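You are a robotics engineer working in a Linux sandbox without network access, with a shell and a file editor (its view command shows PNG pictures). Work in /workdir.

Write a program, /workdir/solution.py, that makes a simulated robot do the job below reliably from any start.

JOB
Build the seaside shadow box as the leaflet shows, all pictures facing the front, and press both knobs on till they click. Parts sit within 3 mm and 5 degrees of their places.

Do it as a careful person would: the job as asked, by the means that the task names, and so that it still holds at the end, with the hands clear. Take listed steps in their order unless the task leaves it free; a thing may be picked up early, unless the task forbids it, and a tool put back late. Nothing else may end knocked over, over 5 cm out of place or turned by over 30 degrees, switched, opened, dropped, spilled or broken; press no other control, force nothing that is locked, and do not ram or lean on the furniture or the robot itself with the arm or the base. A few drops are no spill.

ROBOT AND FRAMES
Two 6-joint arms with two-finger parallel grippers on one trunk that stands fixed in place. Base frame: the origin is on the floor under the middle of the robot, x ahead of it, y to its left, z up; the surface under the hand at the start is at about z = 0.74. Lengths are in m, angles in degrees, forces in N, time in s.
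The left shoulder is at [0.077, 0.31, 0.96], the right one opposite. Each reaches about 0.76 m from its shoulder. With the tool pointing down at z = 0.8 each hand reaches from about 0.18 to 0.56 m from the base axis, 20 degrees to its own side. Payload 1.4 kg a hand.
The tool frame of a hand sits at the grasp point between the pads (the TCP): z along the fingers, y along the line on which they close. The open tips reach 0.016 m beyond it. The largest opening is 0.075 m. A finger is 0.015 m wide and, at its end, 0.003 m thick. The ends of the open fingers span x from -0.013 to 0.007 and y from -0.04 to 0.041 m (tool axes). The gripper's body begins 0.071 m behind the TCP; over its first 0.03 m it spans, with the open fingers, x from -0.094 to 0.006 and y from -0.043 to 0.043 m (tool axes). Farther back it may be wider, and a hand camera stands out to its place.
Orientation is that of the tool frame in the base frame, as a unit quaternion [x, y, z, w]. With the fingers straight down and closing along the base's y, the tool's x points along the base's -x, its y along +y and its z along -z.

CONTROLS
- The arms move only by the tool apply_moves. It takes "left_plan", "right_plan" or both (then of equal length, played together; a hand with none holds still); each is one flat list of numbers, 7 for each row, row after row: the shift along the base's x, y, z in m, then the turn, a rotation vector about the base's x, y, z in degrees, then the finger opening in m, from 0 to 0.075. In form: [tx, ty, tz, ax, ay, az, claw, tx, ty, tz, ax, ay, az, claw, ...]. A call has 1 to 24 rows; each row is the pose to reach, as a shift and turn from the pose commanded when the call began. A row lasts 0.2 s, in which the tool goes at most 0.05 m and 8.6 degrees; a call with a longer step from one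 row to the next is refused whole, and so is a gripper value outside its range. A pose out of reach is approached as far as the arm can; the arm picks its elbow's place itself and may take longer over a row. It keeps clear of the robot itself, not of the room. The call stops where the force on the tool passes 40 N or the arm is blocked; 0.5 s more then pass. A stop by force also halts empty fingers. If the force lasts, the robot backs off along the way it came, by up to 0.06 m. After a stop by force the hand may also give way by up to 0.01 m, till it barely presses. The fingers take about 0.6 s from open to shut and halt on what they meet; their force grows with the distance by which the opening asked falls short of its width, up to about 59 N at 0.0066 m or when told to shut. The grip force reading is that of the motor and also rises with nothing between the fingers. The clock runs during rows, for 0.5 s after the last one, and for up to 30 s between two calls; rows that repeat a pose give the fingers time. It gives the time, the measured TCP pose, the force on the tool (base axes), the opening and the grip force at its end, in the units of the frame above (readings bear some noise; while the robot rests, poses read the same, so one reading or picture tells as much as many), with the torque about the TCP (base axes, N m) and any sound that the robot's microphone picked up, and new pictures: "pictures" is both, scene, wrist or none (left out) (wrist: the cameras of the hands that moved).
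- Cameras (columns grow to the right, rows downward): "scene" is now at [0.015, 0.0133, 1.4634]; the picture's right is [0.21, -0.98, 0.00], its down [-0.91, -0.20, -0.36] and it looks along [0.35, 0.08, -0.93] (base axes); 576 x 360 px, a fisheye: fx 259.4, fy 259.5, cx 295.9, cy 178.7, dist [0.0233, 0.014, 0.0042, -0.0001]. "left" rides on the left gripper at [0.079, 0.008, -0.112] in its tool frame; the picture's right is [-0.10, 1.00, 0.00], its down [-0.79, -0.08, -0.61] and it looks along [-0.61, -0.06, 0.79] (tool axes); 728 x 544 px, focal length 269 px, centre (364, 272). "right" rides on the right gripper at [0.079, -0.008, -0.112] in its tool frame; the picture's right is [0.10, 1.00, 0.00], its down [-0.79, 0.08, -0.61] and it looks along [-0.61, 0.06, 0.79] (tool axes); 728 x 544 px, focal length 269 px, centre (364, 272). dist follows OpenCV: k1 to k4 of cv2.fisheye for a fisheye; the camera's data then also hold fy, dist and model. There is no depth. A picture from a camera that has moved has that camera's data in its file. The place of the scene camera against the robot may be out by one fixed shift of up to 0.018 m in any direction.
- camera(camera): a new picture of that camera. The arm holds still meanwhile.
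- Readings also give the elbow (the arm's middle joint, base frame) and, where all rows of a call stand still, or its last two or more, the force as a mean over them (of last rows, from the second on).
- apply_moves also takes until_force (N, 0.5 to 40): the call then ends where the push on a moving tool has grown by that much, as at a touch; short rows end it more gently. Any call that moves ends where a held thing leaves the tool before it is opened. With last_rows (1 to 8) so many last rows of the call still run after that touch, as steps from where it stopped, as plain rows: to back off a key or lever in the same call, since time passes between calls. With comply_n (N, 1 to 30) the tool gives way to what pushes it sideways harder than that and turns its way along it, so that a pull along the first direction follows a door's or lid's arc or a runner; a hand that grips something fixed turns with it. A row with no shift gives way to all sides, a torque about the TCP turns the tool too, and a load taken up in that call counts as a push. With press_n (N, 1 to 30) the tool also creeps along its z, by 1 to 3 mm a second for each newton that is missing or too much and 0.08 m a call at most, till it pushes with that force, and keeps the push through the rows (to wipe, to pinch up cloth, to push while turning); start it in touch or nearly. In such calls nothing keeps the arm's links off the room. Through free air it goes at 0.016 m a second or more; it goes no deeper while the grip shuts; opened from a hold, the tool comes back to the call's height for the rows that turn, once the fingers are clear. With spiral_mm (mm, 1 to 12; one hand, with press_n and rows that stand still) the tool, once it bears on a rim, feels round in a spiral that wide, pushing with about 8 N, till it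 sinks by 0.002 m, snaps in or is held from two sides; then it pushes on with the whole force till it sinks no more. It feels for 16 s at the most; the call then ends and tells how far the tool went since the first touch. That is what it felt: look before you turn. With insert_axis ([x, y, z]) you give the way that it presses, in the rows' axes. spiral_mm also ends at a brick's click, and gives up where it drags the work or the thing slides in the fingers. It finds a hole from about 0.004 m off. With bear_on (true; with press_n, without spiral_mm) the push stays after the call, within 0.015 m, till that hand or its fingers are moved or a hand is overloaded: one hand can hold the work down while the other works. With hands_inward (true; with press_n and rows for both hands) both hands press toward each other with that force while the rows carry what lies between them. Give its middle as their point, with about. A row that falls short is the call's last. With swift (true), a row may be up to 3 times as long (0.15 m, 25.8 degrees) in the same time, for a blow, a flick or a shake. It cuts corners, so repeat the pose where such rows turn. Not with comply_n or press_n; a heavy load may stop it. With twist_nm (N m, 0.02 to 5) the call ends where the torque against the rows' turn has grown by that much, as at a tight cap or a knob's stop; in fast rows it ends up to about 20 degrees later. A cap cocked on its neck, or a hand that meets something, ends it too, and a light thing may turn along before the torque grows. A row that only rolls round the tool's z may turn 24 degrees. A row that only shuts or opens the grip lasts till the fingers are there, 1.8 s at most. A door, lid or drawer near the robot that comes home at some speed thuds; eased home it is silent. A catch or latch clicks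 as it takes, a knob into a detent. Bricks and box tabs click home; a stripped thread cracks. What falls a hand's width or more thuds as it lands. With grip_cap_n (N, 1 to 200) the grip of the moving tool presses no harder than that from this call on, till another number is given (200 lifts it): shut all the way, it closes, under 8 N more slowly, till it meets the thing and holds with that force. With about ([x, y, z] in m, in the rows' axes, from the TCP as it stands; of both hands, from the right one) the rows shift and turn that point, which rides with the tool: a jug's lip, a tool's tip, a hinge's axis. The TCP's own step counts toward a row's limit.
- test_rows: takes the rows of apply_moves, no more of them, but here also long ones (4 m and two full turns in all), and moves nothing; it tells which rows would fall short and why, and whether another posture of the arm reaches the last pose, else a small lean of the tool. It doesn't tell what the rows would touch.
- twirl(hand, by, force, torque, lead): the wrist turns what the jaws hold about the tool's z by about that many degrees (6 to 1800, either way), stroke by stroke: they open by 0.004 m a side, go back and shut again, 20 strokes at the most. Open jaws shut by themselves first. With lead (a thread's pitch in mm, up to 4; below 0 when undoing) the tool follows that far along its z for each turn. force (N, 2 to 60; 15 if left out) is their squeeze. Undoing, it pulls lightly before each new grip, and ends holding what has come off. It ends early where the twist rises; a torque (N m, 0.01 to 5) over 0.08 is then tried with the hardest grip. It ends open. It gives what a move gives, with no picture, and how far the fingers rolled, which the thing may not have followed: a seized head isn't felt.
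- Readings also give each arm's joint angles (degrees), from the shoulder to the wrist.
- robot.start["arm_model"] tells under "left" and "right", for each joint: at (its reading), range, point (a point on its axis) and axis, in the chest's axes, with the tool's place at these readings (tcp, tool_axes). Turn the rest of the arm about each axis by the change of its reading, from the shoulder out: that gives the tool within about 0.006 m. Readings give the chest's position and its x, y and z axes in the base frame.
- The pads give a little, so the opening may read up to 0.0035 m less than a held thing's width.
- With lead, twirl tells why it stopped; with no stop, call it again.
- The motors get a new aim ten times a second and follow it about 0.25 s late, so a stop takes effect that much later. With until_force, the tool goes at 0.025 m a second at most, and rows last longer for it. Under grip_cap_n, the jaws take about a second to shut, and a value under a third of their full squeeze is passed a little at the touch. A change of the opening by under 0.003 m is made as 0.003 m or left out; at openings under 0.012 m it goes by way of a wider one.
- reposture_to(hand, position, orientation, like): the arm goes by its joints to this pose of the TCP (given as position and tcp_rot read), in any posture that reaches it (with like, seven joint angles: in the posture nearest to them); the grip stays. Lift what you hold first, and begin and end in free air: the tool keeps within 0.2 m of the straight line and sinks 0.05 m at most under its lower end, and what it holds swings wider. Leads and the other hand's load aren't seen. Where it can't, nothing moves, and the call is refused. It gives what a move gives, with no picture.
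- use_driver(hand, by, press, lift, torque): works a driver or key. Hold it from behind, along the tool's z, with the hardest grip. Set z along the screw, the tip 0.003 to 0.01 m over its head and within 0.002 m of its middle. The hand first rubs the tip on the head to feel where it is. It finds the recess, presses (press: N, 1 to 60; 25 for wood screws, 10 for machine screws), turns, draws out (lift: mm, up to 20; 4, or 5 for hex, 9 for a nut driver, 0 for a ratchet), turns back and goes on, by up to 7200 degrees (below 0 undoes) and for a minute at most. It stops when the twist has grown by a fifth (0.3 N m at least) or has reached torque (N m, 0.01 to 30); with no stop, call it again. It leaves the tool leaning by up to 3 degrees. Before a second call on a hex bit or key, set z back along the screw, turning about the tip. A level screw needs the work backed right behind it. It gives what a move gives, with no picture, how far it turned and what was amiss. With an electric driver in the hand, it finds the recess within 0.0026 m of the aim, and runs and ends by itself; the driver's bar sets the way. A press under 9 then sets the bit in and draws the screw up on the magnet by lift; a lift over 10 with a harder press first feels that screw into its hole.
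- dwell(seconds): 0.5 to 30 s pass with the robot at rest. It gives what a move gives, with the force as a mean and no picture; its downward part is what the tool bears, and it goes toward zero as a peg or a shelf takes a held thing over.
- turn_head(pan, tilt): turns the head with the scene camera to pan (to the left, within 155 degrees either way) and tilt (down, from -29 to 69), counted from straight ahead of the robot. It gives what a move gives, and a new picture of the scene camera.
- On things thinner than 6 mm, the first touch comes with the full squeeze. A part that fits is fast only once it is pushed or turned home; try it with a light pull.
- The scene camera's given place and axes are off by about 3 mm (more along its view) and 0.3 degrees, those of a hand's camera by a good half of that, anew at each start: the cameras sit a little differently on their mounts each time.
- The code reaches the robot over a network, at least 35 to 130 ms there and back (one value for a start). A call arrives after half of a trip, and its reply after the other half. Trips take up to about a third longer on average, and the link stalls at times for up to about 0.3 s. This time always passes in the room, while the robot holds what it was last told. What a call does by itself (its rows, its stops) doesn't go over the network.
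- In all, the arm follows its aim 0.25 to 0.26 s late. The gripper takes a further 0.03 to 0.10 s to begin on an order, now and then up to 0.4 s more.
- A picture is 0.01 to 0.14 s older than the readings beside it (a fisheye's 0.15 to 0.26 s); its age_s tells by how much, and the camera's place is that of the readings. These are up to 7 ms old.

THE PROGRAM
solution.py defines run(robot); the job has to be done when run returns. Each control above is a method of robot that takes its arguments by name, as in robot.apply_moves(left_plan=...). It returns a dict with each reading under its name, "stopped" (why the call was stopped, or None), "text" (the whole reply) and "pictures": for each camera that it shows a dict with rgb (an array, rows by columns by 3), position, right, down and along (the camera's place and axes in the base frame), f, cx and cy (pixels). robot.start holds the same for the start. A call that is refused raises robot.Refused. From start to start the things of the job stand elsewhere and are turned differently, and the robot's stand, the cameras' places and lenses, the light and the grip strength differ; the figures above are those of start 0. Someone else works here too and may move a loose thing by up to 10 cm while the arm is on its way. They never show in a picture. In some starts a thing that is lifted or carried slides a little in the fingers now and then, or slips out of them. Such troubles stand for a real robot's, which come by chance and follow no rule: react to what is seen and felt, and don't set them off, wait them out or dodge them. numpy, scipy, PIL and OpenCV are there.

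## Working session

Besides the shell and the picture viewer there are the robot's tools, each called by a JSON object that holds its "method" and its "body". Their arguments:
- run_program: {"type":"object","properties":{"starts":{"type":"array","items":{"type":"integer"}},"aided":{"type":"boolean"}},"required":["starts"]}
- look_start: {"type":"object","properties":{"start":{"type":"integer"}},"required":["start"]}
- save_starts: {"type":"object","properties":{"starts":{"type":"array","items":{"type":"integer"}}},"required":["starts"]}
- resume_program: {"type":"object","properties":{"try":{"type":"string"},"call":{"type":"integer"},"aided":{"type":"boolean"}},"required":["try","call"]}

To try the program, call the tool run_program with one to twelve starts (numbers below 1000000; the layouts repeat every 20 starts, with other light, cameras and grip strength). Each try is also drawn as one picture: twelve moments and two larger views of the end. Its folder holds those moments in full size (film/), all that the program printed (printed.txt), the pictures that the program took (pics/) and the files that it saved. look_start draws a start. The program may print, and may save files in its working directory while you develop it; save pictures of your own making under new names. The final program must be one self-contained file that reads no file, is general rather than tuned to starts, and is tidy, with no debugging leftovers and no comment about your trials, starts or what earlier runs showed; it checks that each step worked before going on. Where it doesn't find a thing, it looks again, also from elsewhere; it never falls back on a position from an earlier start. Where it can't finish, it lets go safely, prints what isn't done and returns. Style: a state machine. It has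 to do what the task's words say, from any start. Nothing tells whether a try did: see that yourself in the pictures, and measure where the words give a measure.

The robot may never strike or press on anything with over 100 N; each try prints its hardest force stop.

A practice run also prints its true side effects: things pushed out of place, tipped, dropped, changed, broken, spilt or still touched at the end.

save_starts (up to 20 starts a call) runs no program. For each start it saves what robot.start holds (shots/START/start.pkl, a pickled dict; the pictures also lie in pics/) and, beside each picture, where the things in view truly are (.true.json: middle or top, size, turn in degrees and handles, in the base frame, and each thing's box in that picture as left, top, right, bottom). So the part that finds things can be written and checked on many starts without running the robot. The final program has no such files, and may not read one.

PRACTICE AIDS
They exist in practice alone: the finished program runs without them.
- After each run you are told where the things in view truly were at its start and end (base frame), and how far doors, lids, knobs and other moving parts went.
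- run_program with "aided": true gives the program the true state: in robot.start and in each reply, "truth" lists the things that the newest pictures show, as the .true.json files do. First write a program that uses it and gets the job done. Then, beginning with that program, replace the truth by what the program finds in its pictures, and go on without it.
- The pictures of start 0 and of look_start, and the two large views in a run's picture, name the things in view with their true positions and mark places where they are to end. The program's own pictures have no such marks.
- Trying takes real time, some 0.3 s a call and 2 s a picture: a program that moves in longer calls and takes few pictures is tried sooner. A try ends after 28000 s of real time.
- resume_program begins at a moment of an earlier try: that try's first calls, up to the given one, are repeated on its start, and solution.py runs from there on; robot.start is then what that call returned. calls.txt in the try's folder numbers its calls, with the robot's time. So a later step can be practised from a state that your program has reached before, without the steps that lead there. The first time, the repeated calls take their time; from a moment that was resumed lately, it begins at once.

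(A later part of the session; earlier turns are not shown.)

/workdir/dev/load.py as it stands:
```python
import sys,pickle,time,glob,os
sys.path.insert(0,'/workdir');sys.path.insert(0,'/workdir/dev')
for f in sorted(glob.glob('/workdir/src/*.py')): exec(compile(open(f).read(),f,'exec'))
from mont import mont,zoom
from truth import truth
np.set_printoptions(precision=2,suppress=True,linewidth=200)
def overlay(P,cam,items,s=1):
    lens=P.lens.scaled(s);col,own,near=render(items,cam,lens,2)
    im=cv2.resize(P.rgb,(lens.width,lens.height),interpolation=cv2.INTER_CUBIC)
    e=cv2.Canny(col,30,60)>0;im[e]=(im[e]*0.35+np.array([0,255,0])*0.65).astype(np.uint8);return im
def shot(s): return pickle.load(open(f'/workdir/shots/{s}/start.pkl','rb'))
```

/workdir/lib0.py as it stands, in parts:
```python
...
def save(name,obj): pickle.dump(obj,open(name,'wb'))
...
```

View /workdir/start0/pics/000_scene.png

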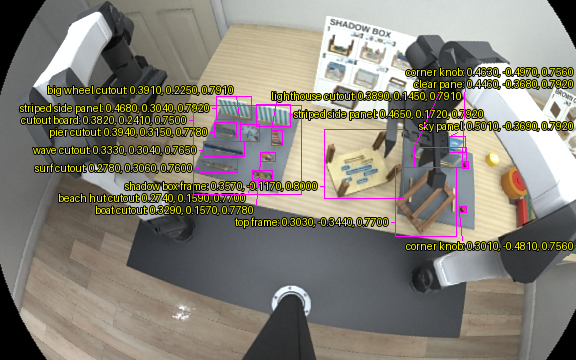

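```bash
cd /workdir && grep -n "" runs/013_start5/log.txt | sed -n '141,600p' | grep -E "STATE|down|lower|SLIDE|push|TEXT|jaws|TROUBLE" | cut -c1-150
```

```text
143: 142  312 STATE insert wave 
149: 150  329    down (0.0 -1.1 6.5)(-0.4 0.1 0.1) F(-1.1 2.9 1.1) T(-0.01 0.01 0.04)
150: 151  331    down (-0.5 -1.1 5.8)(-0.4 0.1 0.1) F(-2.8 1.8 2.3) T(-0.04 0.03 0.02)
151: 152  332    down (-0.2 -1.1 5.6)(-0.4 0.1 -0.0) F(-1.5 2.2 2.0) T(-0.05 0.06 0.02)
152: 153  334    down (-0.1 -0.9 -0.4)(-0.5 0.1 -0.0) F(-0.6 1.3 3.1) T(0.06 0.02 0.03)
154: 154  335   lower True (-1.0 -0.6 0.2)(-0.3 -0.1 0.4)
155: 154  335 STATE release wave 
156: 155  337   jaws 12.4 (1.1 -0.5 0.2)(0.3 -0.2 -0.0) F(-0.7 0.8 1.4) T(0.03 0.04 0.03)
159: 157  342 STATE pick pier x0 lean0 yaw180
166: 166  360   jaws 3.2 (0.0 0.7 -0.1)(-0.2 0.0 -0.2) F(0.8 -0.3 0.0) T(0.01 0.01 0.01)
169: 168  364 STATE carry pier in hand (-0.4 0.1 -0.1)(0.2 0.1 0.0)
172: 171  377 STATE insert pier 
178: 179  395    down (0.3 0.6 8.2)(0.6 0.1 -0.0) F(-0.6 3.2 0.9) T(0.00 -0.01 -0.01)
179: 180  397    down (0.6 1.7 5.7)(0.8 0.2 -0.0) F(-0.3 1.6 0.8) T(0.04 0.01 0.03)
180: 181  399    down (0.0 1.7 2.0)(0.5 0.4 -0.0) F(-1.0 1.2 0.1) T(0.01 0.04 0.03)
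181: 182  400    down (0.4 1.7 0.3)(0.4 0.2 -0.4) F(-0.2 0.3 2.5) T(-0.02 0.02 -0.01)
183: 183  402   lower True (0.2 0.4 0.4)(1.2 0.2 -0.3)
184: 183  402 STATE release pier 
185: 184  404   jaws 13.0 (-0.1 1.7 1.0)(0.2 -0.0 0.1) F(-1.4 1.8 0.8) T(0.02 -0.04 -0.03)
188: 186  410 STATE pick lighthouse x0 lean-15 yaw180
195: 195  424   jaws 3.4 (0.2 0.5 -0.1)(-0.1 -0.1 0.0) F(0.8 -0.3 -0.0) T(0.01 -0.02 -0.02)
198: 197  429 STATE carry lighthouse in hand (-0.4 0.0 1.5)(0.1 0.1 -0.0)
201: 200  440 STATE insert lighthouse 
207: 206  454    down (0.7 2.6 9.2)(0.4 0.3 0.1) F(-0.6 0.7 0.9) T(0.00 -0.02 -0.01)
208: 207  455    down (0.4 1.4 3.8)(0.0 0.4 0.7) F(-1.9 1.7 0.9) T(-0.05 -0.05 -0.02)
209: 208  457    down (0.5 1.6 0.0)(-0.1 0.5 0.0) F(-2.7 2.5 -0.1) T(0.05 -0.03 0.01)
211: 209  459   lower True (0.8 0.1 -0.0)(-0.1 -0.2 0.2)
212: 209  459 STATE release lighthouse 
213: 210  461   jaws 12.4 (-0.3 2.0 0.5)(0.0 0.1 0.2) F(-0.9 0.8 0.5) T(0.00 -0.03 -0.01)
216: 212  465 STATE pick big wheel x0 lean0 yaw-0
223: 223  487   jaws 3.2 (0.0 0.2 0.1)(-0.0 0.0 -0.0) F(0.1 -0.1 0.2) T(0.01 -0.02 -0.01)
226: 225  491 STATE carry big wheel in hand (-0.2 -0.2 -0.2)(-0.5 -0.2 -0.1)
229: 228  503 STATE insert big wheel 
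235: 237  518    down (1.1 -0.4 7.0)(-0.1 0.3 0.1) F(0.7 0.0 0.5) T(0.04 0.04 -0.04)
236: 238  519    down (0.8 -0.5 3.9)(-0.0 0.4 0.1) F(-0.1 0.5 0.2) T(0.06 0.08 0.01)
237: 239  521    down (0.7 -0.4 0.5)(-0.0 0.4 0.1) F(0.0 -0.7 1.7) T(0.03 0.01 -0.04)
239: 240  522   lower True (-1.3 0.2 0.6)(0.2 0.4 0.3)
240: 240  522 STATE release big wheel 
241: 241  524   jaws 13.0 (1.0 -0.2 0.5)(0.2 -0.1 0.0) F(0.0 0.2 1.2) T(0.02 0.04 -0.01)
244: 243  528 STATE pick left side panel x0 lean-15 yaw180
251: 252  543   jaws 2.9 (-0.1 1.1 -0.1)(-0.2 0.0 0.0) F(-0.5 -0.2 0.1) T(0.01 0.00 0.04)
254: 254  546 STATE carry left side panel in hand (-0.0 -0.1 0.4)(-0.5 0.0 0.0)
257: 257  554 STATE insert left side panel 
263: 265  567    down (-1.4 0.4 90.2)(0.0 0.8 0.2) F(-1.6 1.8 -0.9) T(-0.01 -0.01 -0.01)
264: 266  568    down (0.9 0.4 89.3)(-0.0 0.5 0.1) F(-1.1 0.2 0.1) T(-0.01 0.01 0.00)
265: 267  570    down (-0.8 0.4 80.5)(0.0 0.7 0.1) F(3.5 -2.5 1.1) T(0.05 0.01 0.04)
266: 268  571    down (0.1 0.7 65.8)(0.2 0.3 0.6) F(1.7 -1.0 0.5) T(0.03 0.02 -0.02)
267: 269  572    down (-0.3 -0.1 51.0)(-0.0 -0.0 0.2) F(0.4 -0.6 -0.3) T(0.01 -0.01 0.04)
268: 270  573    down (-0.8 0.6 35.9)(0.3 1.1 0.2) F(-1.4 1.7 0.1) T(0.01 0.00 0.02)
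269: 271  575    down (-0.6 -0.2 21.8)(0.1 0.4 -0.1) F(3.4 -1.0 0.1) T(0.04 0.00 0.00)
270: 272  576    down (0.3 0.5 8.7)(0.2 -0.5 -0.1) F(2.2 -1.8 0.7) T(-0.07 0.06 0.00)
271: 273  578    down (0.1 0.3 5.2)(0.2 -0.4 0.4) F(-1.2 0.8 -0.3) T(0.00 0.04 -0.04)
272: 274  579    down (-0.5 -0.3 0.3)(-0.0 0.0 0.1) F(-0.3 0.6 0.7) T(0.05 0.05 -0.03)
274: 275  581   lower True (-1.2 0.7 0.4)(0.3 0.1 0.2)
275: 275  581 STATE release left side panel 
276: 276  583   jaws 13.0 (-0.5 0.7 0.3)(-0.0 -0.1 0.2) F(-1.0 1.4 0.4) T(-0.01 0.03 0.01)
279: 278  586 STATE pick right side panel x0 lean-30 yaw-0
286: 286  600   jaws 2.9 (0.0 -0.3 -0.1)(0.1 -0.1 -0.0) F(-0.0 0.3 -0.2) T(-0.04 0.02 -0.03)
289: 288  604 STATE carry right side panel in hand (0.1 0.0 -0.1)(0.1 0.8 0.1)
292: 291  615 SLIDE right side panel (2.7 -1.2 6.8) 1
293: 291  615 STATE insert right side panel 
299: 303  633    down (-1.4 0.7 90.6)(-0.3 0.6 0.3) F(0.5 0.9 1.4) T(0.02 0.08 -0.01)
300: 304  634    down (-0.9 -0.6 86.9)(-0.5 0.4 0.3) F(0.4 0.6 -0.3) T(0.00 0.02 0.03)
301: 305  636    down (-0.9 0.1 81.9)(-0.8 0.1 0.1) F(0.0 1.1 -0.1) T(0.02 0.01 0.03)
302: 306  637    down (-1.1 -0.6 64.8)(-0.6 0.5 0.3) F(1.9 -2.4 0.6) T(0.03 0.01 -0.01)
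303: 307  639    down (-0.8 -0.2 52.3)(-1.0 -0.2 0.0) F(-1.2 2.6 -0.1) T(0.00 0.03 -0.07)
304: 308  641    down (-1.7 -0.6 40.2)(-0.7 0.5 0.2) F(1.4 -1.6 1.9) T(0.03 0.01 -0.07)
305: 309  642    down (-1.4 0.3 32.6)(-0.8 0.1 0.1) F(-0.2 1.2 1.5) T(-0.05 0.12 -0.01)
306: 310  644    down (-2.5 0.6 21.9)(-0.2 1.1 0.2) F(1.0 -3.0 2.7) T(0.22 0.25 -0.01)
307: 311  646    down (-2.8 -0.1 12.3)(-0.6 0.6 0.2) F(-1.1 1.4 2.4) T(-0.06 0.04 -0.05)
308: 312  648    down (-2.6 0.5 12.1)(-0.5 0.6 -0.0) F(-0.6 1.5 1.9) T(-0.02 0.08 -0.02)
309: 313  649    down (-2.4 0.7 10.0)(-0.6 0.5 0.1) F(-0.1 1.1 2.4) T(-0.03 0.08 -0.09)
310: 314  651    down (-2.3 0.8 9.7)(-0.6 0.5 0.1) F(-0.4 1.8 2.3) T(-0.11 0.07 -0.07)
311: 315  653    down (-2.1 0.6 9.1)(-0.6 0.3 0.2) F(-0.6 1.6 2.7) T(-0.07 0.07 -0.08)
312: 316  655    down (-2.3 0.8 5.1)(-0.7 0.3 0.2) F(-0.4 3.4 1.0) T(-0.17 0.13 -0.06)
313: 317  657    down (-2.3 0.6 5.1)(-0.7 0.3 0.2) F(-0.1 1.7 2.5) T(-0.10 0.12 -0.06)
314: 318  659    down (-2.5 0.2 3.7)(-0.8 0.2 0.3) F(-1.6 2.4 1.3) T(-0.08 0.11 -0.07)
315: 319  660    down (-2.3 0.5 3.6)(-0.8 0.2 0.3) F(-0.3 2.7 2.0) T(-0.08 0.12 -0.05)
316: 320  662    down (-2.6 0.2 2.9)(-0.8 0.2 0.3) F(-0.9 1.7 2.4) T(-0.07 0.05 -0.09)
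317: 321  664    down (-2.5 0.5 -0.0)(-0.7 0.0 0.3) F(-1.9 1.2 3.5) T(-0.14 0.02 -0.02)
319: 322  666   lower True (-2.7 -1.2 -0.8)(-1.2 0.4 0.2)
320: 322  666 STATE release right side panel 
321: 323  668   jaws 13.0 (-0.9 0.7 1.0)(0.2 -0.2 0.1) F(-0.1 0.2 2.2) T(0.04 0.00 0.04)
324: 325  671 STATE pick sky x0 lean-15 yaw-0
332: 338  694   jaws 2.9 (-0.5 0.1 0.1)(0.0 -0.0 -0.0) F(-1.9 -0.0 0.4) T(-0.05 0.02 -0.05)
335: 340  699 STATE carry sky in hand (1.0 0.2 0.5)(0.9 0.3 0.1)
338: 343  709 STATE insert sky 
344: 356  729    down (-1.0 1.1 90.6)(0.1 -0.2 0.1) F(-3.8 -2.5 -1.9) T(0.03 0.00 0.00)
345: 357  730    down (-0.0 0.6 85.8)(-0.3 -0.8 -0.1) F(-1.9 -0.7 -0.9) T(-0.01 -0.04 0.02)
346: 358  732    down (-1.0 0.7 79.2)(-0.0 0.1 -0.1) F(1.8 2.5 0.0) T(-0.05 0.01 -0.01)
347: 359  734    down (-0.7 0.4 66.2)(0.3 0.4 0.1) F(0.3 0.7 -1.0) T(0.01 -0.02 0.02)
348: 360  735    down (-0.8 0.6 52.7)(-0.3 -0.5 -0.1) F(-1.1 0.9 0.7) T(-0.02 0.02 -0.01)
349: 361  737    down (-0.4 0.7 38.1)(0.0 -0.0 -0.1) F(0.7 0.1 0.6) T(-0.02 -0.01 0.00)
350: 362  739    down (-0.8 0.2 26.3)(-0.5 -0.5 -0.1) F(-2.7 -0.3 1.3) T(-0.05 -0.16 0.00)
351: 363  741    down (-1.2 0.4 10.2)(0.1 0.3 -0.1) F(0.2 0.1 -0.3) T(0.00 0.03 0.02)
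352: 364  744    down (-1.0 0.3 6.3)(-0.1 0.3 0.1) F(-1.7 -0.4 0.8) T(-0.06 -0.01 -0.02)
353: 365  745    down (-1.3 0.5 2.4)(-0.1 0.2 -0.0) F(0.3 1.0 0.4) T(-0.06 -0.01 -0.05)
354: 366  747    down (-1.5 0.4 1.2)(-0.1 0.2 -0.0) F(-0.7 0.1 1.5) T(-0.08 -0.01 -0.07)
355: 367  749    down (-1.7 0.2 0.1)(-0.1 0.2 -0.0) F(-1.3 0.1 1.1) T(-0.09 0.01 -0.05)
357: 368  750   lower True (-0.7 0.2 0.5)(-0.1 0.1 0.1)
358: 368  750 STATE release sky 
359: 369  753   jaws 13.0 (1.2 -0.7 4.2)(-0.1 0.4 -0.2) F(-1.7 -0.7 0.5) T(0.00 0.03 0.00)
362: 371  756 STATE pick pane x0 lean-15 yaw-0
369: 379  771   jaws 3.2 (0.2 -0.9 -0.1)(0.3 0.0 -0.0) F(0.2 0.0 1.6) T(0.04 -0.02 0.03)
372: 381  775 STATE carry pane in hand (-0.1 -0.0 -0.3)(-0.0 0.1 0.0)
375: 384  788 STATE insert pane 
381: 391  799    down (0.8 -0.1 88.9)(-0.1 -0.9 0.1) F(-0.5 -0.6 -0.7) T(0.00 0.01 0.00)
382: 392  801    down (-0.2 0.2 82.8)(0.2 -0.0 0.2) F(1.9 2.3 -0.7) T(0.04 0.00 -0.01)
383: 393  803    down (-0.5 -0.2 67.0)(0.2 0.6 -0.0) F(2.2 1.9 0.5) T(0.00 0.04 0.00)
384: 394  805    down (-0.3 0.4 52.5)(-0.0 -0.7 0.3) F(-0.7 -0.6 -0.2) T(0.00 0.01 -0.02)
385: 395  807    down (-0.5 -0.7 38.2)(0.0 0.0 0.2) F(1.6 2.2 0.2) T(-0.01 0.04 -0.01)
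386: 396  809    down (-0.4 -0.2 24.7)(-0.1 -0.9 -0.0) F(0.8 -0.2 0.9) T(-0.02 0.01 0.05)
387: 397  811    down (-0.9 -0.6 11.0)(0.1 0.3 0.1) F(1.6 1.8 -0.6) T(-0.05 0.04 -0.01)
388: 398  813    down (-0.9 -0.6 6.2)(0.1 0.1 -0.0) F(0.2 -0.9 0.2) T(0.01 0.07 -0.01)
389: 399  814    down (-1.5 -0.8 2.5)(0.1 0.1 -0.0) F(0.1 -0.1 0.6) T(0.00 0.01 -0.01)
390: 400  816    down (-1.2 -1.5 -0.2)(0.0 -0.3 0.2) F(-2.3 -2.0 1.6) T(0.12 0.00 0.01)
392: 401  817   lower True (0.3 0.1 -0.5)(0.2 -0.3 0.0)
393: 401  817 STATE release pane 
394: 402  820   jaws 13.2 (0.2 -0.9 1.2)(0.0 0.0 0.2) F(-0.8 -0.9 0.6) T(-0.01 0.03 0.00)
397: 404  824 STATE pick top frame x0 lean0 yaw180
404: 411  840   jaws 13.0 (-0.3 0.5 -0.1)(-0.3 0.1 0.1) F(-0.5 0.9 0.6) T(-0.01 0.02 0.02)
407: 413  842 STATE carry top frame in hand (0.4 -0.1 0.1)(-0.3 -0.2 -0.0)
410: 416  858 STATE insert top frame 
416: 423  868    down (-0.7 0.3 10.6)(-0.1 0.7 0.1) F(-1.2 -0.8 -1.2) T(-0.01 0.03 -0.01)
417: 424  870    down (1.0 -0.2 8.1)(-0.2 0.2 0.1) F(1.0 0.0 1.0) T(-0.04 0.01 -0.03)
418: 425  872    down (0.4 -0.3 4.5)(-0.1 0.6 -0.0) F(-1.3 -0.2 0.3) T(0.01 0.02 -0.02)
419: 426  874    down (0.2 -0.1 1.0)(-0.1 0.4 -0.0) F(-1.8 -1.4 -0.1) T(0.13 -0.01 0.02)
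420: 427  876    down (0.9 -0.1 0.3)(0.0 0.3 0.1) F(-4.0 -3.0 0.6) T(0.18 0.00 0.02)
422: 428  878   lower True (0.8 0.2 0.4)(0.2 0.4 0.1)
423: 428  878 STATE release top frame 
424: 429  880   jaws 23.1 (0.6 -0.3 1.9)(-0.1 0.2 -0.0) F(-2.3 -2.0 -0.1) T(0.02 -0.01 0.01)
427: 431  883 STATE pick front knob x0 lean0 yaw-150
434: 443  902   jaws 16.8 (-0.1 0.0 -0.1)(0.1 0.1 -0.1) F(-1.0 -0.1 0.2) T(0.00 0.01 0.02)
437: 445  905 STATE carry front knob in hand (0.4 0.1 -0.1)(0.2 -0.4 -0.1)
440: 448  922 STATE insert front knob 
446: 455  934    down (0.3 -1.4 8.0)(0.6 0.4 -0.3) F(-0.8 0.1 0.1) T(0.01 0.02 0.01)
447: 456  936    down (0.3 -1.5 6.6)(0.6 0.4 -0.5) F(-0.7 -0.9 1.5) T(0.01 0.01 0.00)
448: 457  938    down (0.6 -1.4 6.4)(0.6 0.4 -0.5) F(-1.5 0.0 2.2) T(0.00 0.00 0.06)
449: 458  940    down (0.0 -0.4 2.0)(1.1 0.7 -0.6) F(-1.0 -1.1 0.8) T(0.01 0.03 -0.01)
450: 459  942    down (0.2 -1.4 1.1)(-0.7 -0.1 0.0) F(1.3 3.4 1.5) T(0.00 0.03 -0.01)
451: 460  945    down (0.5 -1.2 0.6)(-0.3 0.2 0.4) F(-1.0 -1.7 2.3) T(0.01 0.00 -0.04)
453: 461  946   lower True (-0.0 -0.2 0.6)(-0.5 0.3 0.1)
454: 461  946 STATE press front knob 
455: 462  950   push 8 (-0.7 0.0 -1.5) h-0.9 F(-1.6 -2.0 7.4) T(0.02 -0.08 -0.01)
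456: 463  953    TEXT ['heard: snap']
457: 463  953   push 16 (-1.5 0.4 -2.4) h-3.3 F(-0.6 -1.0 15.9) T(0.03 -0.08 0.03)
458: 464  957   push 24 (-1.6 -0.7 -2.6) h-5.9 F(-0.9 -1.6 24.1) T(0.03 -0.11 0.02)
459: 465  960   push 32 (-1.4 -0.7 -5.6) h-11.5 F(-1.2 -1.7 30.7) T(0.03 -0.17 0.01)
460: 466  969   push 1 (4.2 1.5 10.5) h-1.0 F(-1.0 -1.4 3.4) T(0.06 -0.02 0.00)
461: 466  969 STATE release front knob 
462: 467  972   jaws 26.9 (-0.7 1.0 4.0)(-0.7 -0.2 -0.0) F(-1.3 -2.5 2.7) T(0.00 0.00 0.01)
465: 469  974 STATE pick back knob x0 lean0 yaw-150
472: 477  987   jaws 16.8 (-0.6 0.1 -0.0)(0.1 0.0 0.0) F(-0.4 -0.1 0.7) T(0.01 0.00 0.02)
475: 479  989 STATE carry back knob in hand (-0.5 0.1 0.1)(0.3 0.3 -0.1)
478: 482 1002 STATE insert back knob 
484: 488 1011    down (0.6 1.3 8.8)(-0.7 -0.2 0.1) F(-3.3 -0.9 -0.4) T(0.02 -0.05 -0.03)
485: 489 1013    down (-0.4 0.2 4.8)(-1.3 -0.4 -0.2) F(-0.7 -0.6 -0.3) T(0.01 -0.01 0.01)
486: 490 1015    down (-0.6 0.5 1.7)(0.1 0.3 0.5) F(4.0 0.9 0.5) T(-0.01 0.03 -0.05)
487: 491 1018    down (-0.5 0.7 0.8)(-0.0 0.1 -0.5) F(-1.5 -1.2 2.5) T(-0.02 0.01 0.06)
489: 492 1019   lower True (0.4 0.2 1.1)(-0.1 -0.0 -0.5)
490: 492 1019 STATE press back knob 
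491: 493 1023   push 8 (0.6 -0.2 -1.1) h0.0 F(1.1 0.3 11.2) T(-0.08 -0.02 0.00)
492: 494 1026    TEXT ['heard: snap']
493: 494 1026   push 16 (-0.6 -0.1 -1.7) h-1.7 F(-0.2 -0.0 16.9) T(0.00 -0.02 0.03)
494: 495 1029   push 24 (-2.0 -0.7 -2.1) h-3.8 F(-0.2 -0.3 24.6) T(0.01 0.02 0.00)
495: 496 1033   push 32 (-1.0 -0.9 -4.0) h-7.8 F(0.5 0.2 31.5) T(-0.01 -0.01 0.00)
496: 497 1040   push 1 (3.4 2.1 7.2) h-0.6 F(-0.8 -0.6 4.3) T(-0.02 0.03 0.02)
497: 497 1040 STATE release back knob 
498: 498 1043   jaws 26.7 (-0.6 -3.5 4.4)(0.7 -0.4 -0.0) F(-0.9 -0.4 2.7) T(0.02 -0.04 0.02)
501: 500 1046 STATE finish  
```

View /workdir/runs/013_start5/film.png

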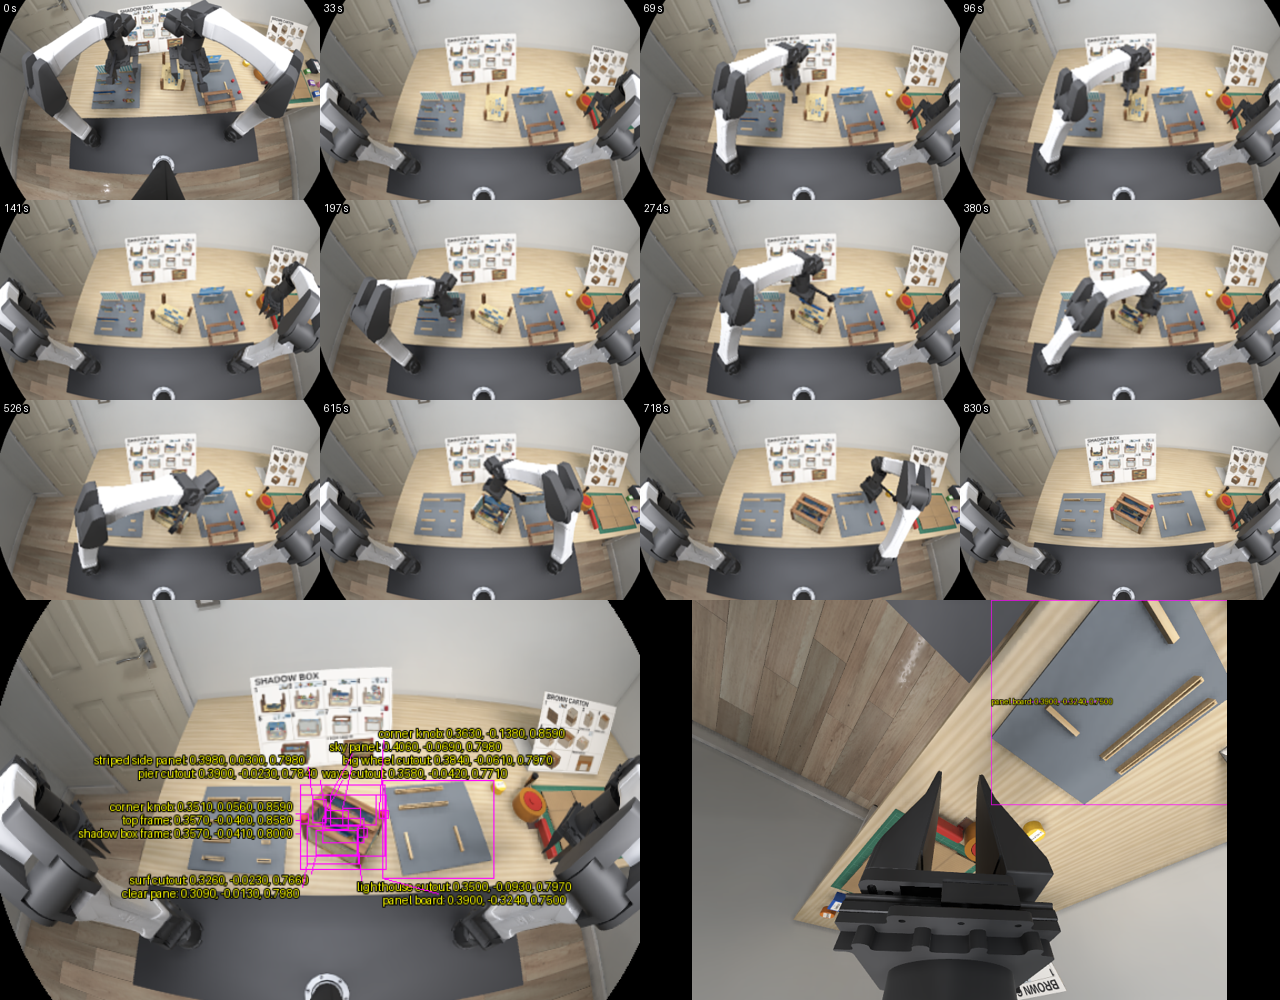

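```bash
cd /workdir && for s in 0 1 2 3 4 5 6 7; do echo "== $s"; grep -E "SLIDE|TROUBLE|STATE (pick|carry|insert|drag)|lower" runs/013_start$s/log.txt | awk '{ if ($3=="STATE") {last=$0; if ($4=="pick") pk=$0} else if ($3=="SLIDE") {print "   " substr(pk,11,60) " || " substr(last,1,30) " || " $0} else if ($3=="TROUBLE" || ($3=="lower" && $4=="False")) print substr($0,1,100)}'; done; cat dev/truth.py; python3 - <<'E'
import json,glob
f=sorted(glob.glob('/workdir/runs/013_start5/pics/*true*'))[:1]
print(f)
E
```

```text
== 0
  44   97   lower False (-1.4 0.7 9.0)(0.5 -0.3 0.3)
  55  113   lower False (-1.5 0.5 8.6)(0.5 -0.0 0.1)
   STATE pick beach huts x0 lean0 yaw180 ||  109  206 STATE carry beach hu ||  112  220 SLIDE beach huts (1.9 0.4 2.6) 3
 132  246   lower False (-0.7 -0.2 3.6)(1.2 0.3 0.0)
   STATE pick beach huts x0 lean0 yaw180 ||  112  220 STATE insert beach h ||  136  251 SLIDE beach huts (1.9 0.0 2.2) 4
 214  418   lower False (-0.7 -0.6 6.1)(0.9 0.0 0.1)
 311  614   lower False (-0.2 -3.3 8.6)(0.1 -0.2 0.3)
 547 1017   lower False (-2.1 0.2 8.3)(-0.2 0.1 0.4)
 602 1142 TROUBLE the right arm was stopped: stopped in row 7 (right hand): the arm was blocked; the
 605 1159 TROUBLE the box is not in sight
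 608 1179 TROUBLE the box is not in sight
 611 1198 TROUBLE the box is not in sight
== 1
   STATE pick wave x-36 lean-15 yaw180 ||  144  287 STATE carry wave in  ||  147  298 SLIDE wave (1.7 -0.3 9.6) 11
 159  318   lower False (1.2 -1.1 8.2)(-0.7 -0.6 -0.2)
 175  341   lower False (0.3 -0.8 8.8)(0.4 0.1 0.1)
 191  367   lower False (3.6 0.5 7.2)(1.9 -0.6 0.6)
 208  395   lower False (1.6 0.4 7.1)(0.6 -0.6 0.2)
 222  419   lower False (1.2 0.6 6.8)(-0.0 -0.3 0.2)
 236  443   lower False (-0.3 0.7 7.1)(0.0 0.8 0.0)
 237  445 TROUBLE the wave does not go in
 257  485   lower False (-1.2 0.9 5.7)(-0.9 -0.1 0.1)
 278  514   lower False (-1.2 1.0 5.5)(-0.5 0.6 0.1)
 294  535   lower False (-0.6 0.9 4.5)(-0.2 0.7 0.0)
 311  557   lower False (1.3 1.0 3.1)(0.6 0.4 0.4)
 386  714   lower False (5.0 -0.8 8.6)(0.7 -0.3 0.8)
 430  794   lower False (1.2 -0.3 6.0)(0.8 0.2 0.4)
   STATE pick left side panel x0 lean30 yaw-0 ||  474  899 STATE carry left sid ||  477  910 SLIDE left side panel (0.3 0.3 7.8) 4
 493  936   lower False (-1.1 1.2 88.1)(-0.0 0.2 -0.1)
 530  996   lower False (2.7 -0.3 9.3)(-0.4 -2.5 -0.3)
 537 1019 TROUBLE the box is not in sight
 540 1031 TROUBLE the box is not in sight
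 543 1041 TROUBLE the box is not in sight
== 2
  76  146   lower False (0.9 3.1 8.5)(0.6 0.1 0.5)
 200  339   lower False (3.0 2.0 9.1)(0.7 -0.2 -0.0)
 247  429   lower False (2.4 0.6 6.2)(-0.2 0.3 -0.5)
 322  549   lower False (-1.4 4.0 89.9)(0.2 -0.1 0.3)
 336  567   lower False (-2.1 4.7 90.1)(1.3 0.3 0.1)
 352  587   lower False (-1.1 4.4 89.7)(0.8 0.2 -0.3)
 439  744   lower False (0.2 0.3 18.4)(-0.5 0.5 0.2)
 446  763 TROUBLE the box is not in sight
 449  775 TROUBLE the box is not in sight
 452  786 TROUBLE the box is not in sight
 455  798 TROUBLE the box is not in sight
== 3
  45   94   lower False (6.4 0.9 8.8)(0.6 -1.0 0.1)
  54  104   lower False (1.3 0.7 7.1)(0.6 -0.7 0.3)
  72  125   lower False (0.8 0.4 6.2)(0.6 -0.2 0.1)
  85  141   lower False (0.9 0.7 6.5)(0.4 0.3 -0.1)
 154  255 TROUBLE the boat cannot be brought to its seat
 155  258 TROUBLE the boat cannot be brought to its seat
 156  260 TROUBLE the boat cannot be brought to its seat
 157  262 TROUBLE the boat cannot be brought to its seat
== 4
   STATE pick left side panel x0 lean-15 yaw180 ||  241  476 STATE carry left sid ||  244  489 SLIDE left side panel (-2.0 -0.1 5.4) 1
 257  508   lower False (2.1 -0.5 90.0)(-0.1 -1.1 0.2)
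   STATE pick right side panel x0 lean-30 yaw-0 ||  297  570 STATE carry right si ||  300  580 SLIDE right side panel (1.2 0.4 3.5) 1
 324  613   lower False (-0.6 -0.9 8.8)(-1.1 0.9 0.1)
 344  646   lower False (-0.2 -0.7 17.0)(-0.9 -0.0 0.3)
   STATE pick sky x25 lean-30 yaw-0 ||  406  778 STATE carry sky in h ||  409  788 SLIDE sky (0.0 6.4 11.7) 5
 428  818   lower False (-0.9 0.9 100.2)(-0.6 -0.6 -0.1)
 447  848   lower False (-2.5 1.4 101.5)(-0.0 0.4 -0.0)
 467  880   lower False (0.8 2.7 87.0)(0.4 0.2 0.1)
 487  914   lower False (-1.1 1.6 87.5)(-0.6 -0.2 0.7)
 506  945   lower False (-1.7 1.6 87.3)(-1.1 -1.0 0.3)
 526  973   lower False (-0.3 2.1 88.3)(-0.4 -0.7 0.3)
 527  976 TROUBLE the sky does not go in
 555 1017   lower False (-1.3 2.9 87.9)(0.1 -0.8 0.4)
 596 1075   lower False (-3.8 0.2 12.3)(-0.2 0.5 -0.3)
 603 1093 TROUBLE the box is not in sight
 606 1105 TROUBLE the box is not in sight
 609 1117 TROUBLE the box is not in sight
== 5
   STATE pick surf x12 lean-15 yaw-0 ||   26   68 STATE carry surf in  ||   29   79 SLIDE surf (0.7 -0.2 3.3) 2
   STATE pick right side panel x0 lean-30 yaw-0 ||  288  604 STATE carry right si ||  291  615 SLIDE right side panel (2.7 -1.2 6.8) 1
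== 6
  57  146   lower False (0.9 0.5 6.1)(-0.2 0.4 -0.0)
  68  162   lower False (1.3 -0.1 6.1)(-0.8 -0.6 0.0)
  84  180   lower False (1.0 0.0 5.7)(-0.7 -0.2 -0.0)
 128  243   lower False (1.3 0.1 5.8)(0.4 0.5 -0.1)
 320  609 TROUBLE the cutout board is not in sight
 360  681   lower False (1.1 0.5 11.4)(0.0 0.5 0.5)
 383  721   lower False (1.3 0.7 8.1)(0.2 0.4 0.3)
 406  757   lower False (1.6 0.6 8.3)(0.1 0.2 0.4)
 426  792   lower False (1.6 0.5 7.9)(-0.1 0.2 0.4)
 447  830   lower False (1.8 0.6 7.4)(0.1 0.0 0.2)
 476  881   lower False (1.5 0.4 9.9)(-0.1 0.1 0.4)
 477  888 TROUBLE the left side panel does not go in
   STATE pick right side panel x0 lean-30 yaw180 ||  539 1006 STATE insert right s ||  542 1011 SLIDE right side panel (0.0 0.4 2.5) 1
 606 1118   lower False (0.1 -1.4 90.1)(0.0 0.1 0.1)
 617 1135   lower False (1.9 0.1 88.9)(0.8 -0.5 -0.0)
 626 1148   lower False (1.1 -1.9 87.9)(0.3 -0.6 -0.5)
 639 1167   lower False (0.6 -0.6 87.0)(0.1 -0.5 0.1)
 654 1188   lower False (-0.5 -1.9 86.1)(0.3 0.1 -0.2)
 671 1209   lower False (0.0 -2.3 85.7)(0.2 -0.0 0.1)
 672 1212 TROUBLE the sky does not go in
 692 1240   lower False (0.7 -1.9 85.6)(0.3 -0.1 0.1)
 705 1256   lower False (0.8 -1.3 84.6)(0.7 -0.0 0.2)
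 720 1274   lower False (0.9 -2.0 83.6)(0.4 0.0 0.1)
 742 1298   lower False (10.5 -1.7 75.4)(0.4 -2.6 -0.1)
 759 1317   lower False (9.9 -0.7 67.0)(1.1 -2.5 -0.1)
 777 1339   lower False (11.0 -0.4 61.0)(-0.1 -2.7 0.0)
 778 1342 TROUBLE the sky does not go in
== 7
  49  104   lower False (-2.8 -0.3 8.4)(-0.1 -0.0 -0.2)
 333  667   lower False (-2.8 -0.0 90.2)(-0.2 -0.5 -0.1)
 342  679   lower False (-1.3 0.2 89.0)(-0.2 0.2 -0.2)
 359  700   lower False (-2.9 -0.9 88.0)(-0.3 0.9 -0.0)
 370  716   lower False (-2.3 -0.1 88.2)(-0.2 0.2 -0.1)
 380  730   lower False (-2.0 -0.1 87.4)(-0.3 0.6 -0.2)
 520  985   lower False (9.8 1.2 8.0)(0.1 -4.9 0.2)
import json,numpy as np
def truth(s):
    th={}
    for c in ('scene','right','left'):
        for t in json.load(open(f'/workdir/shots/{s}/pics/000_{c}.true.json'))['things']:
            th[(t['name'],tuple(t['centre']))]=t
    return [t for k,t in sorted(th.items())]
[]
```

```bash
cd /workdir && grep -n -B8 -A6 "look#28 " runs/013_start3/log.txt | cut -c1-260; grep -E "look#[0-3] |fingers" runs/013_start3/log.txt | cut -c1-200;  grep -n -B4 -A3 "look#68 " runs/013_start6/log.txt | cut -c1-300; python3 dev/lk.py 013_start3 28 0,0,728,544; cp v/a.png v/b.png; python3 dev/lk.py 013_start6 68 0,0,728,544; python3 -c "
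from PIL import Image
import numpy as np
a,b=[np.array(Image.open('/workdir/v/%s.png'%n)) for n in 'ba'];Image.fromarray(np.vstack([a,b])).save('/workdir/v/a.png')"
```

```text
129- 131  202   lower True (-0.4 -0.1 0.1)(0.6 -0.1 -0.1)
130- 131  202 STATE release beach huts 
131- 132  204   jaws 13.1 (1.7 0.0 3.9)(-0.0 0.3 -0.0) F(-2.3 2.2 0.6) T(0.03 -0.01 -0.05)
132- 133  205   glide (2.3 0.2 4.1)(0.1 -0.4 0.0) w13.1 F(-0.6 0.4 -1.5) T(0.02 -0.02 0.03)
133- 134  206   look#27 box 500:0.88 d2.8 (0.1 0.2 0.8)(0.0 -0.1 -0.1) err(4 -6 -0) y-1.1 t0/0 | beach huts 186:0.72 d3.0 (0.2 0.1 0.1)(-0.4 -0.1 -0.2) err(4 -5 -2) y-1.2 t0/0 
134- 134  208 STATE drag boat box (0.448 -0.128) -65 -> (0.340 -0.060) 0
135- 136  215   travel left (0.186 0.480 0.990) (-1.3 0.9 -0.1)(0.3 0.3 -0.1) q (-57 -2 104 80 87 0) off (1.6 0.1 -0.1 -3.1 2.6 -0.0) w13.1
136- 138  220   travel right (0.366 -0.077 0.878) (1.1 -0.1 -1.4)(0.1 0.2 0.1) q (34 33 83 60 89 9) off (0.6 2.9 -2.4 3.2 1.3 1.3) w34.0
137: 139  222   look#28 box 500:0.31 d3.4 (-5.9 -4.5 -0.9)(0.1 0.7 0.4) err(3 -7 -0) y-1.3 t0/0 BAD:cutout board 500:0.26,panel board 500:0.00,boat 232:0.10,pier 312:0.25,lighthouse 258:0.01,big wheel 458:0.04
138- 139  224   seek box True (0.439 -0.112 0.740) -66 err(-5 10 -1) y-1.6 t0/0
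139- 139  224   look#29 box 500:0.84 d0.4 (0.1 0.2 -0.3)(0.2 -0.0 -0.0) err(-5 10 -1) y-1.7 t0/0 BAD:cutout board 500:0.28,panel board 500:0.03,boat 240:0.08,pier 317:0.24,lighthouse 255:0.01,big wheel 461:0.03
140- 139  224 STATE pick boat x0 lean-30 yaw180
141- 141  230   travel right (0.186 -0.480 0.990) (4.6 -4.0 2.0)(-0.3 0.8 -0.5) q (-55 -7 109 73 88 -1) off (0.4 3.0 -2.9 3.7 1.8 1.4) w34.0
142- 143  236   travel left (0.354 0.109 0.839) (1.7 2.3 2.0)(0.6 -0.3 -0.1) q (25 17 120 32 61 -59) off (1.8 -0.1 0.1 -3.2 2.6 0.1) w22.1
143- 144  237   look#30 cutout board 500:0.90 d4.1 (-0.2 2.0 -3.2)(-0.2 0.1 -0.3) err(7 -4 -1) y-0.9 t0/0 | boat 164:0.48 d3.7 (-0.4 1.5 -3.2)(-0.2 0.1 -0.4) err(5 -3 -0) y-0.4 t1/0 BAD:box 500:0.32,beach huts 32:0.05,wave 23:0.22
   5   19   look#0 panel board 500:0.99 d23.5 (10.5 8.6 7.2)(4.9 -1.0 0.3) err(3 -2 -0) y-0.2 t0/0 
   5   19   fingers True (-1.4 1.8 1.5)(0.3 -0.1 0.1)
   7   24   look#1 box 500:0.37 d3.2 (-10.0 -4.7 1.7)(0.2 1.1 0.2) err(-2 -4 -1) y0.0 t0/0 BAD:cutout board 500:0.27,panel board 500:0.00,beach huts 199:0.25,boat 152:0.12,pier 245:0.38,lighthouse 248
   7   25   look#2 box 500:0.93 d0.6 (-0.1 0.4 -1.0)(0.5 0.1 0.0) err(-5 10 -1) y0.3 t0/0 BAD:cutout board 500:0.31,lighthouse 236:0.23,big wheel 314:0.14,pane 364:0.18
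   7   25   fingers True (-1.5 1.8 1.6)(0.3 -0.1 0.1)
  12   36   look#3 cutout board 500:0.97 d25.2 (-0.9 -12.6 -4.0)(-3.8 -1.3 -0.4) err(-1 -4 -1) y0.2 t0/0 BAD:box 500:0.14
  12   36   fingers True (-0.1 -1.0 1.5)(0.2 0.1 0.1)
  14   42   fingers True (-0.0 -0.8 1.6)(0.3 0.1 0.1)
302- 316  601   glide (-0.1 -0.5 -0.6)(0.1 0.0 0.1) w12.9 F(-2.8 3.0 -0.6) T(-0.01 -0.04 -0.04)
303- 317  602   look#67 box 500:0.94 d2.2 (1.1 0.5 0.5)(-0.0 0.0 0.0) err(-11 1 -0) y0.4 t0/0 | big wheel 300:0.69 d3.8 (1.3 0.7 0.4)(1.0 -0.1 0.4) err(-11 1 -1) y0.8 t1/1 BAD:boat 162:0.22
304- 317  602 STATE pick left side panel x-20 lean-30 yaw180
305- 319  607   travel left (0.558 0.113 0.867) (0.2 1.0 7.1)(1.4 -0.7 0.3) q (17 62 36 67 63 -66) off (-1.0 1.2 -0.9 4.6 -0.7 -2.4) w22.1
306: 320  608   look#68 cutout board 500:0.18 d3.6 (-0.5 -0.4 0.0)(-0.0 -0.0 -0.3) err(-14 1 -1) y0.9 t0/0 | left side panel 500:0.03 d2.8 (0.0 -0.8 -0.0)(-0.0 -0.0 -0.3) err(-13 3 -1) y1.0 t0/0 BAD:box 500:0.08,panel board 209:0.10,pier 65:0.16,lighthouse 23:0.07,big wheel 118:0.13,right side panel
307- 320  609   seek cutout board False (0.471 0.147 0.740) -87 err(-14 1 -1) y0.9 t0/0
308- 320  609 TROUBLE the cutout board is not in sight
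309- 320  609 RECOVER after pick left side panel
28 [('box', 500, 0.31)]
68 [('cutout board', 500, 0.18), ('left side panel', 500, 0.03)]
```

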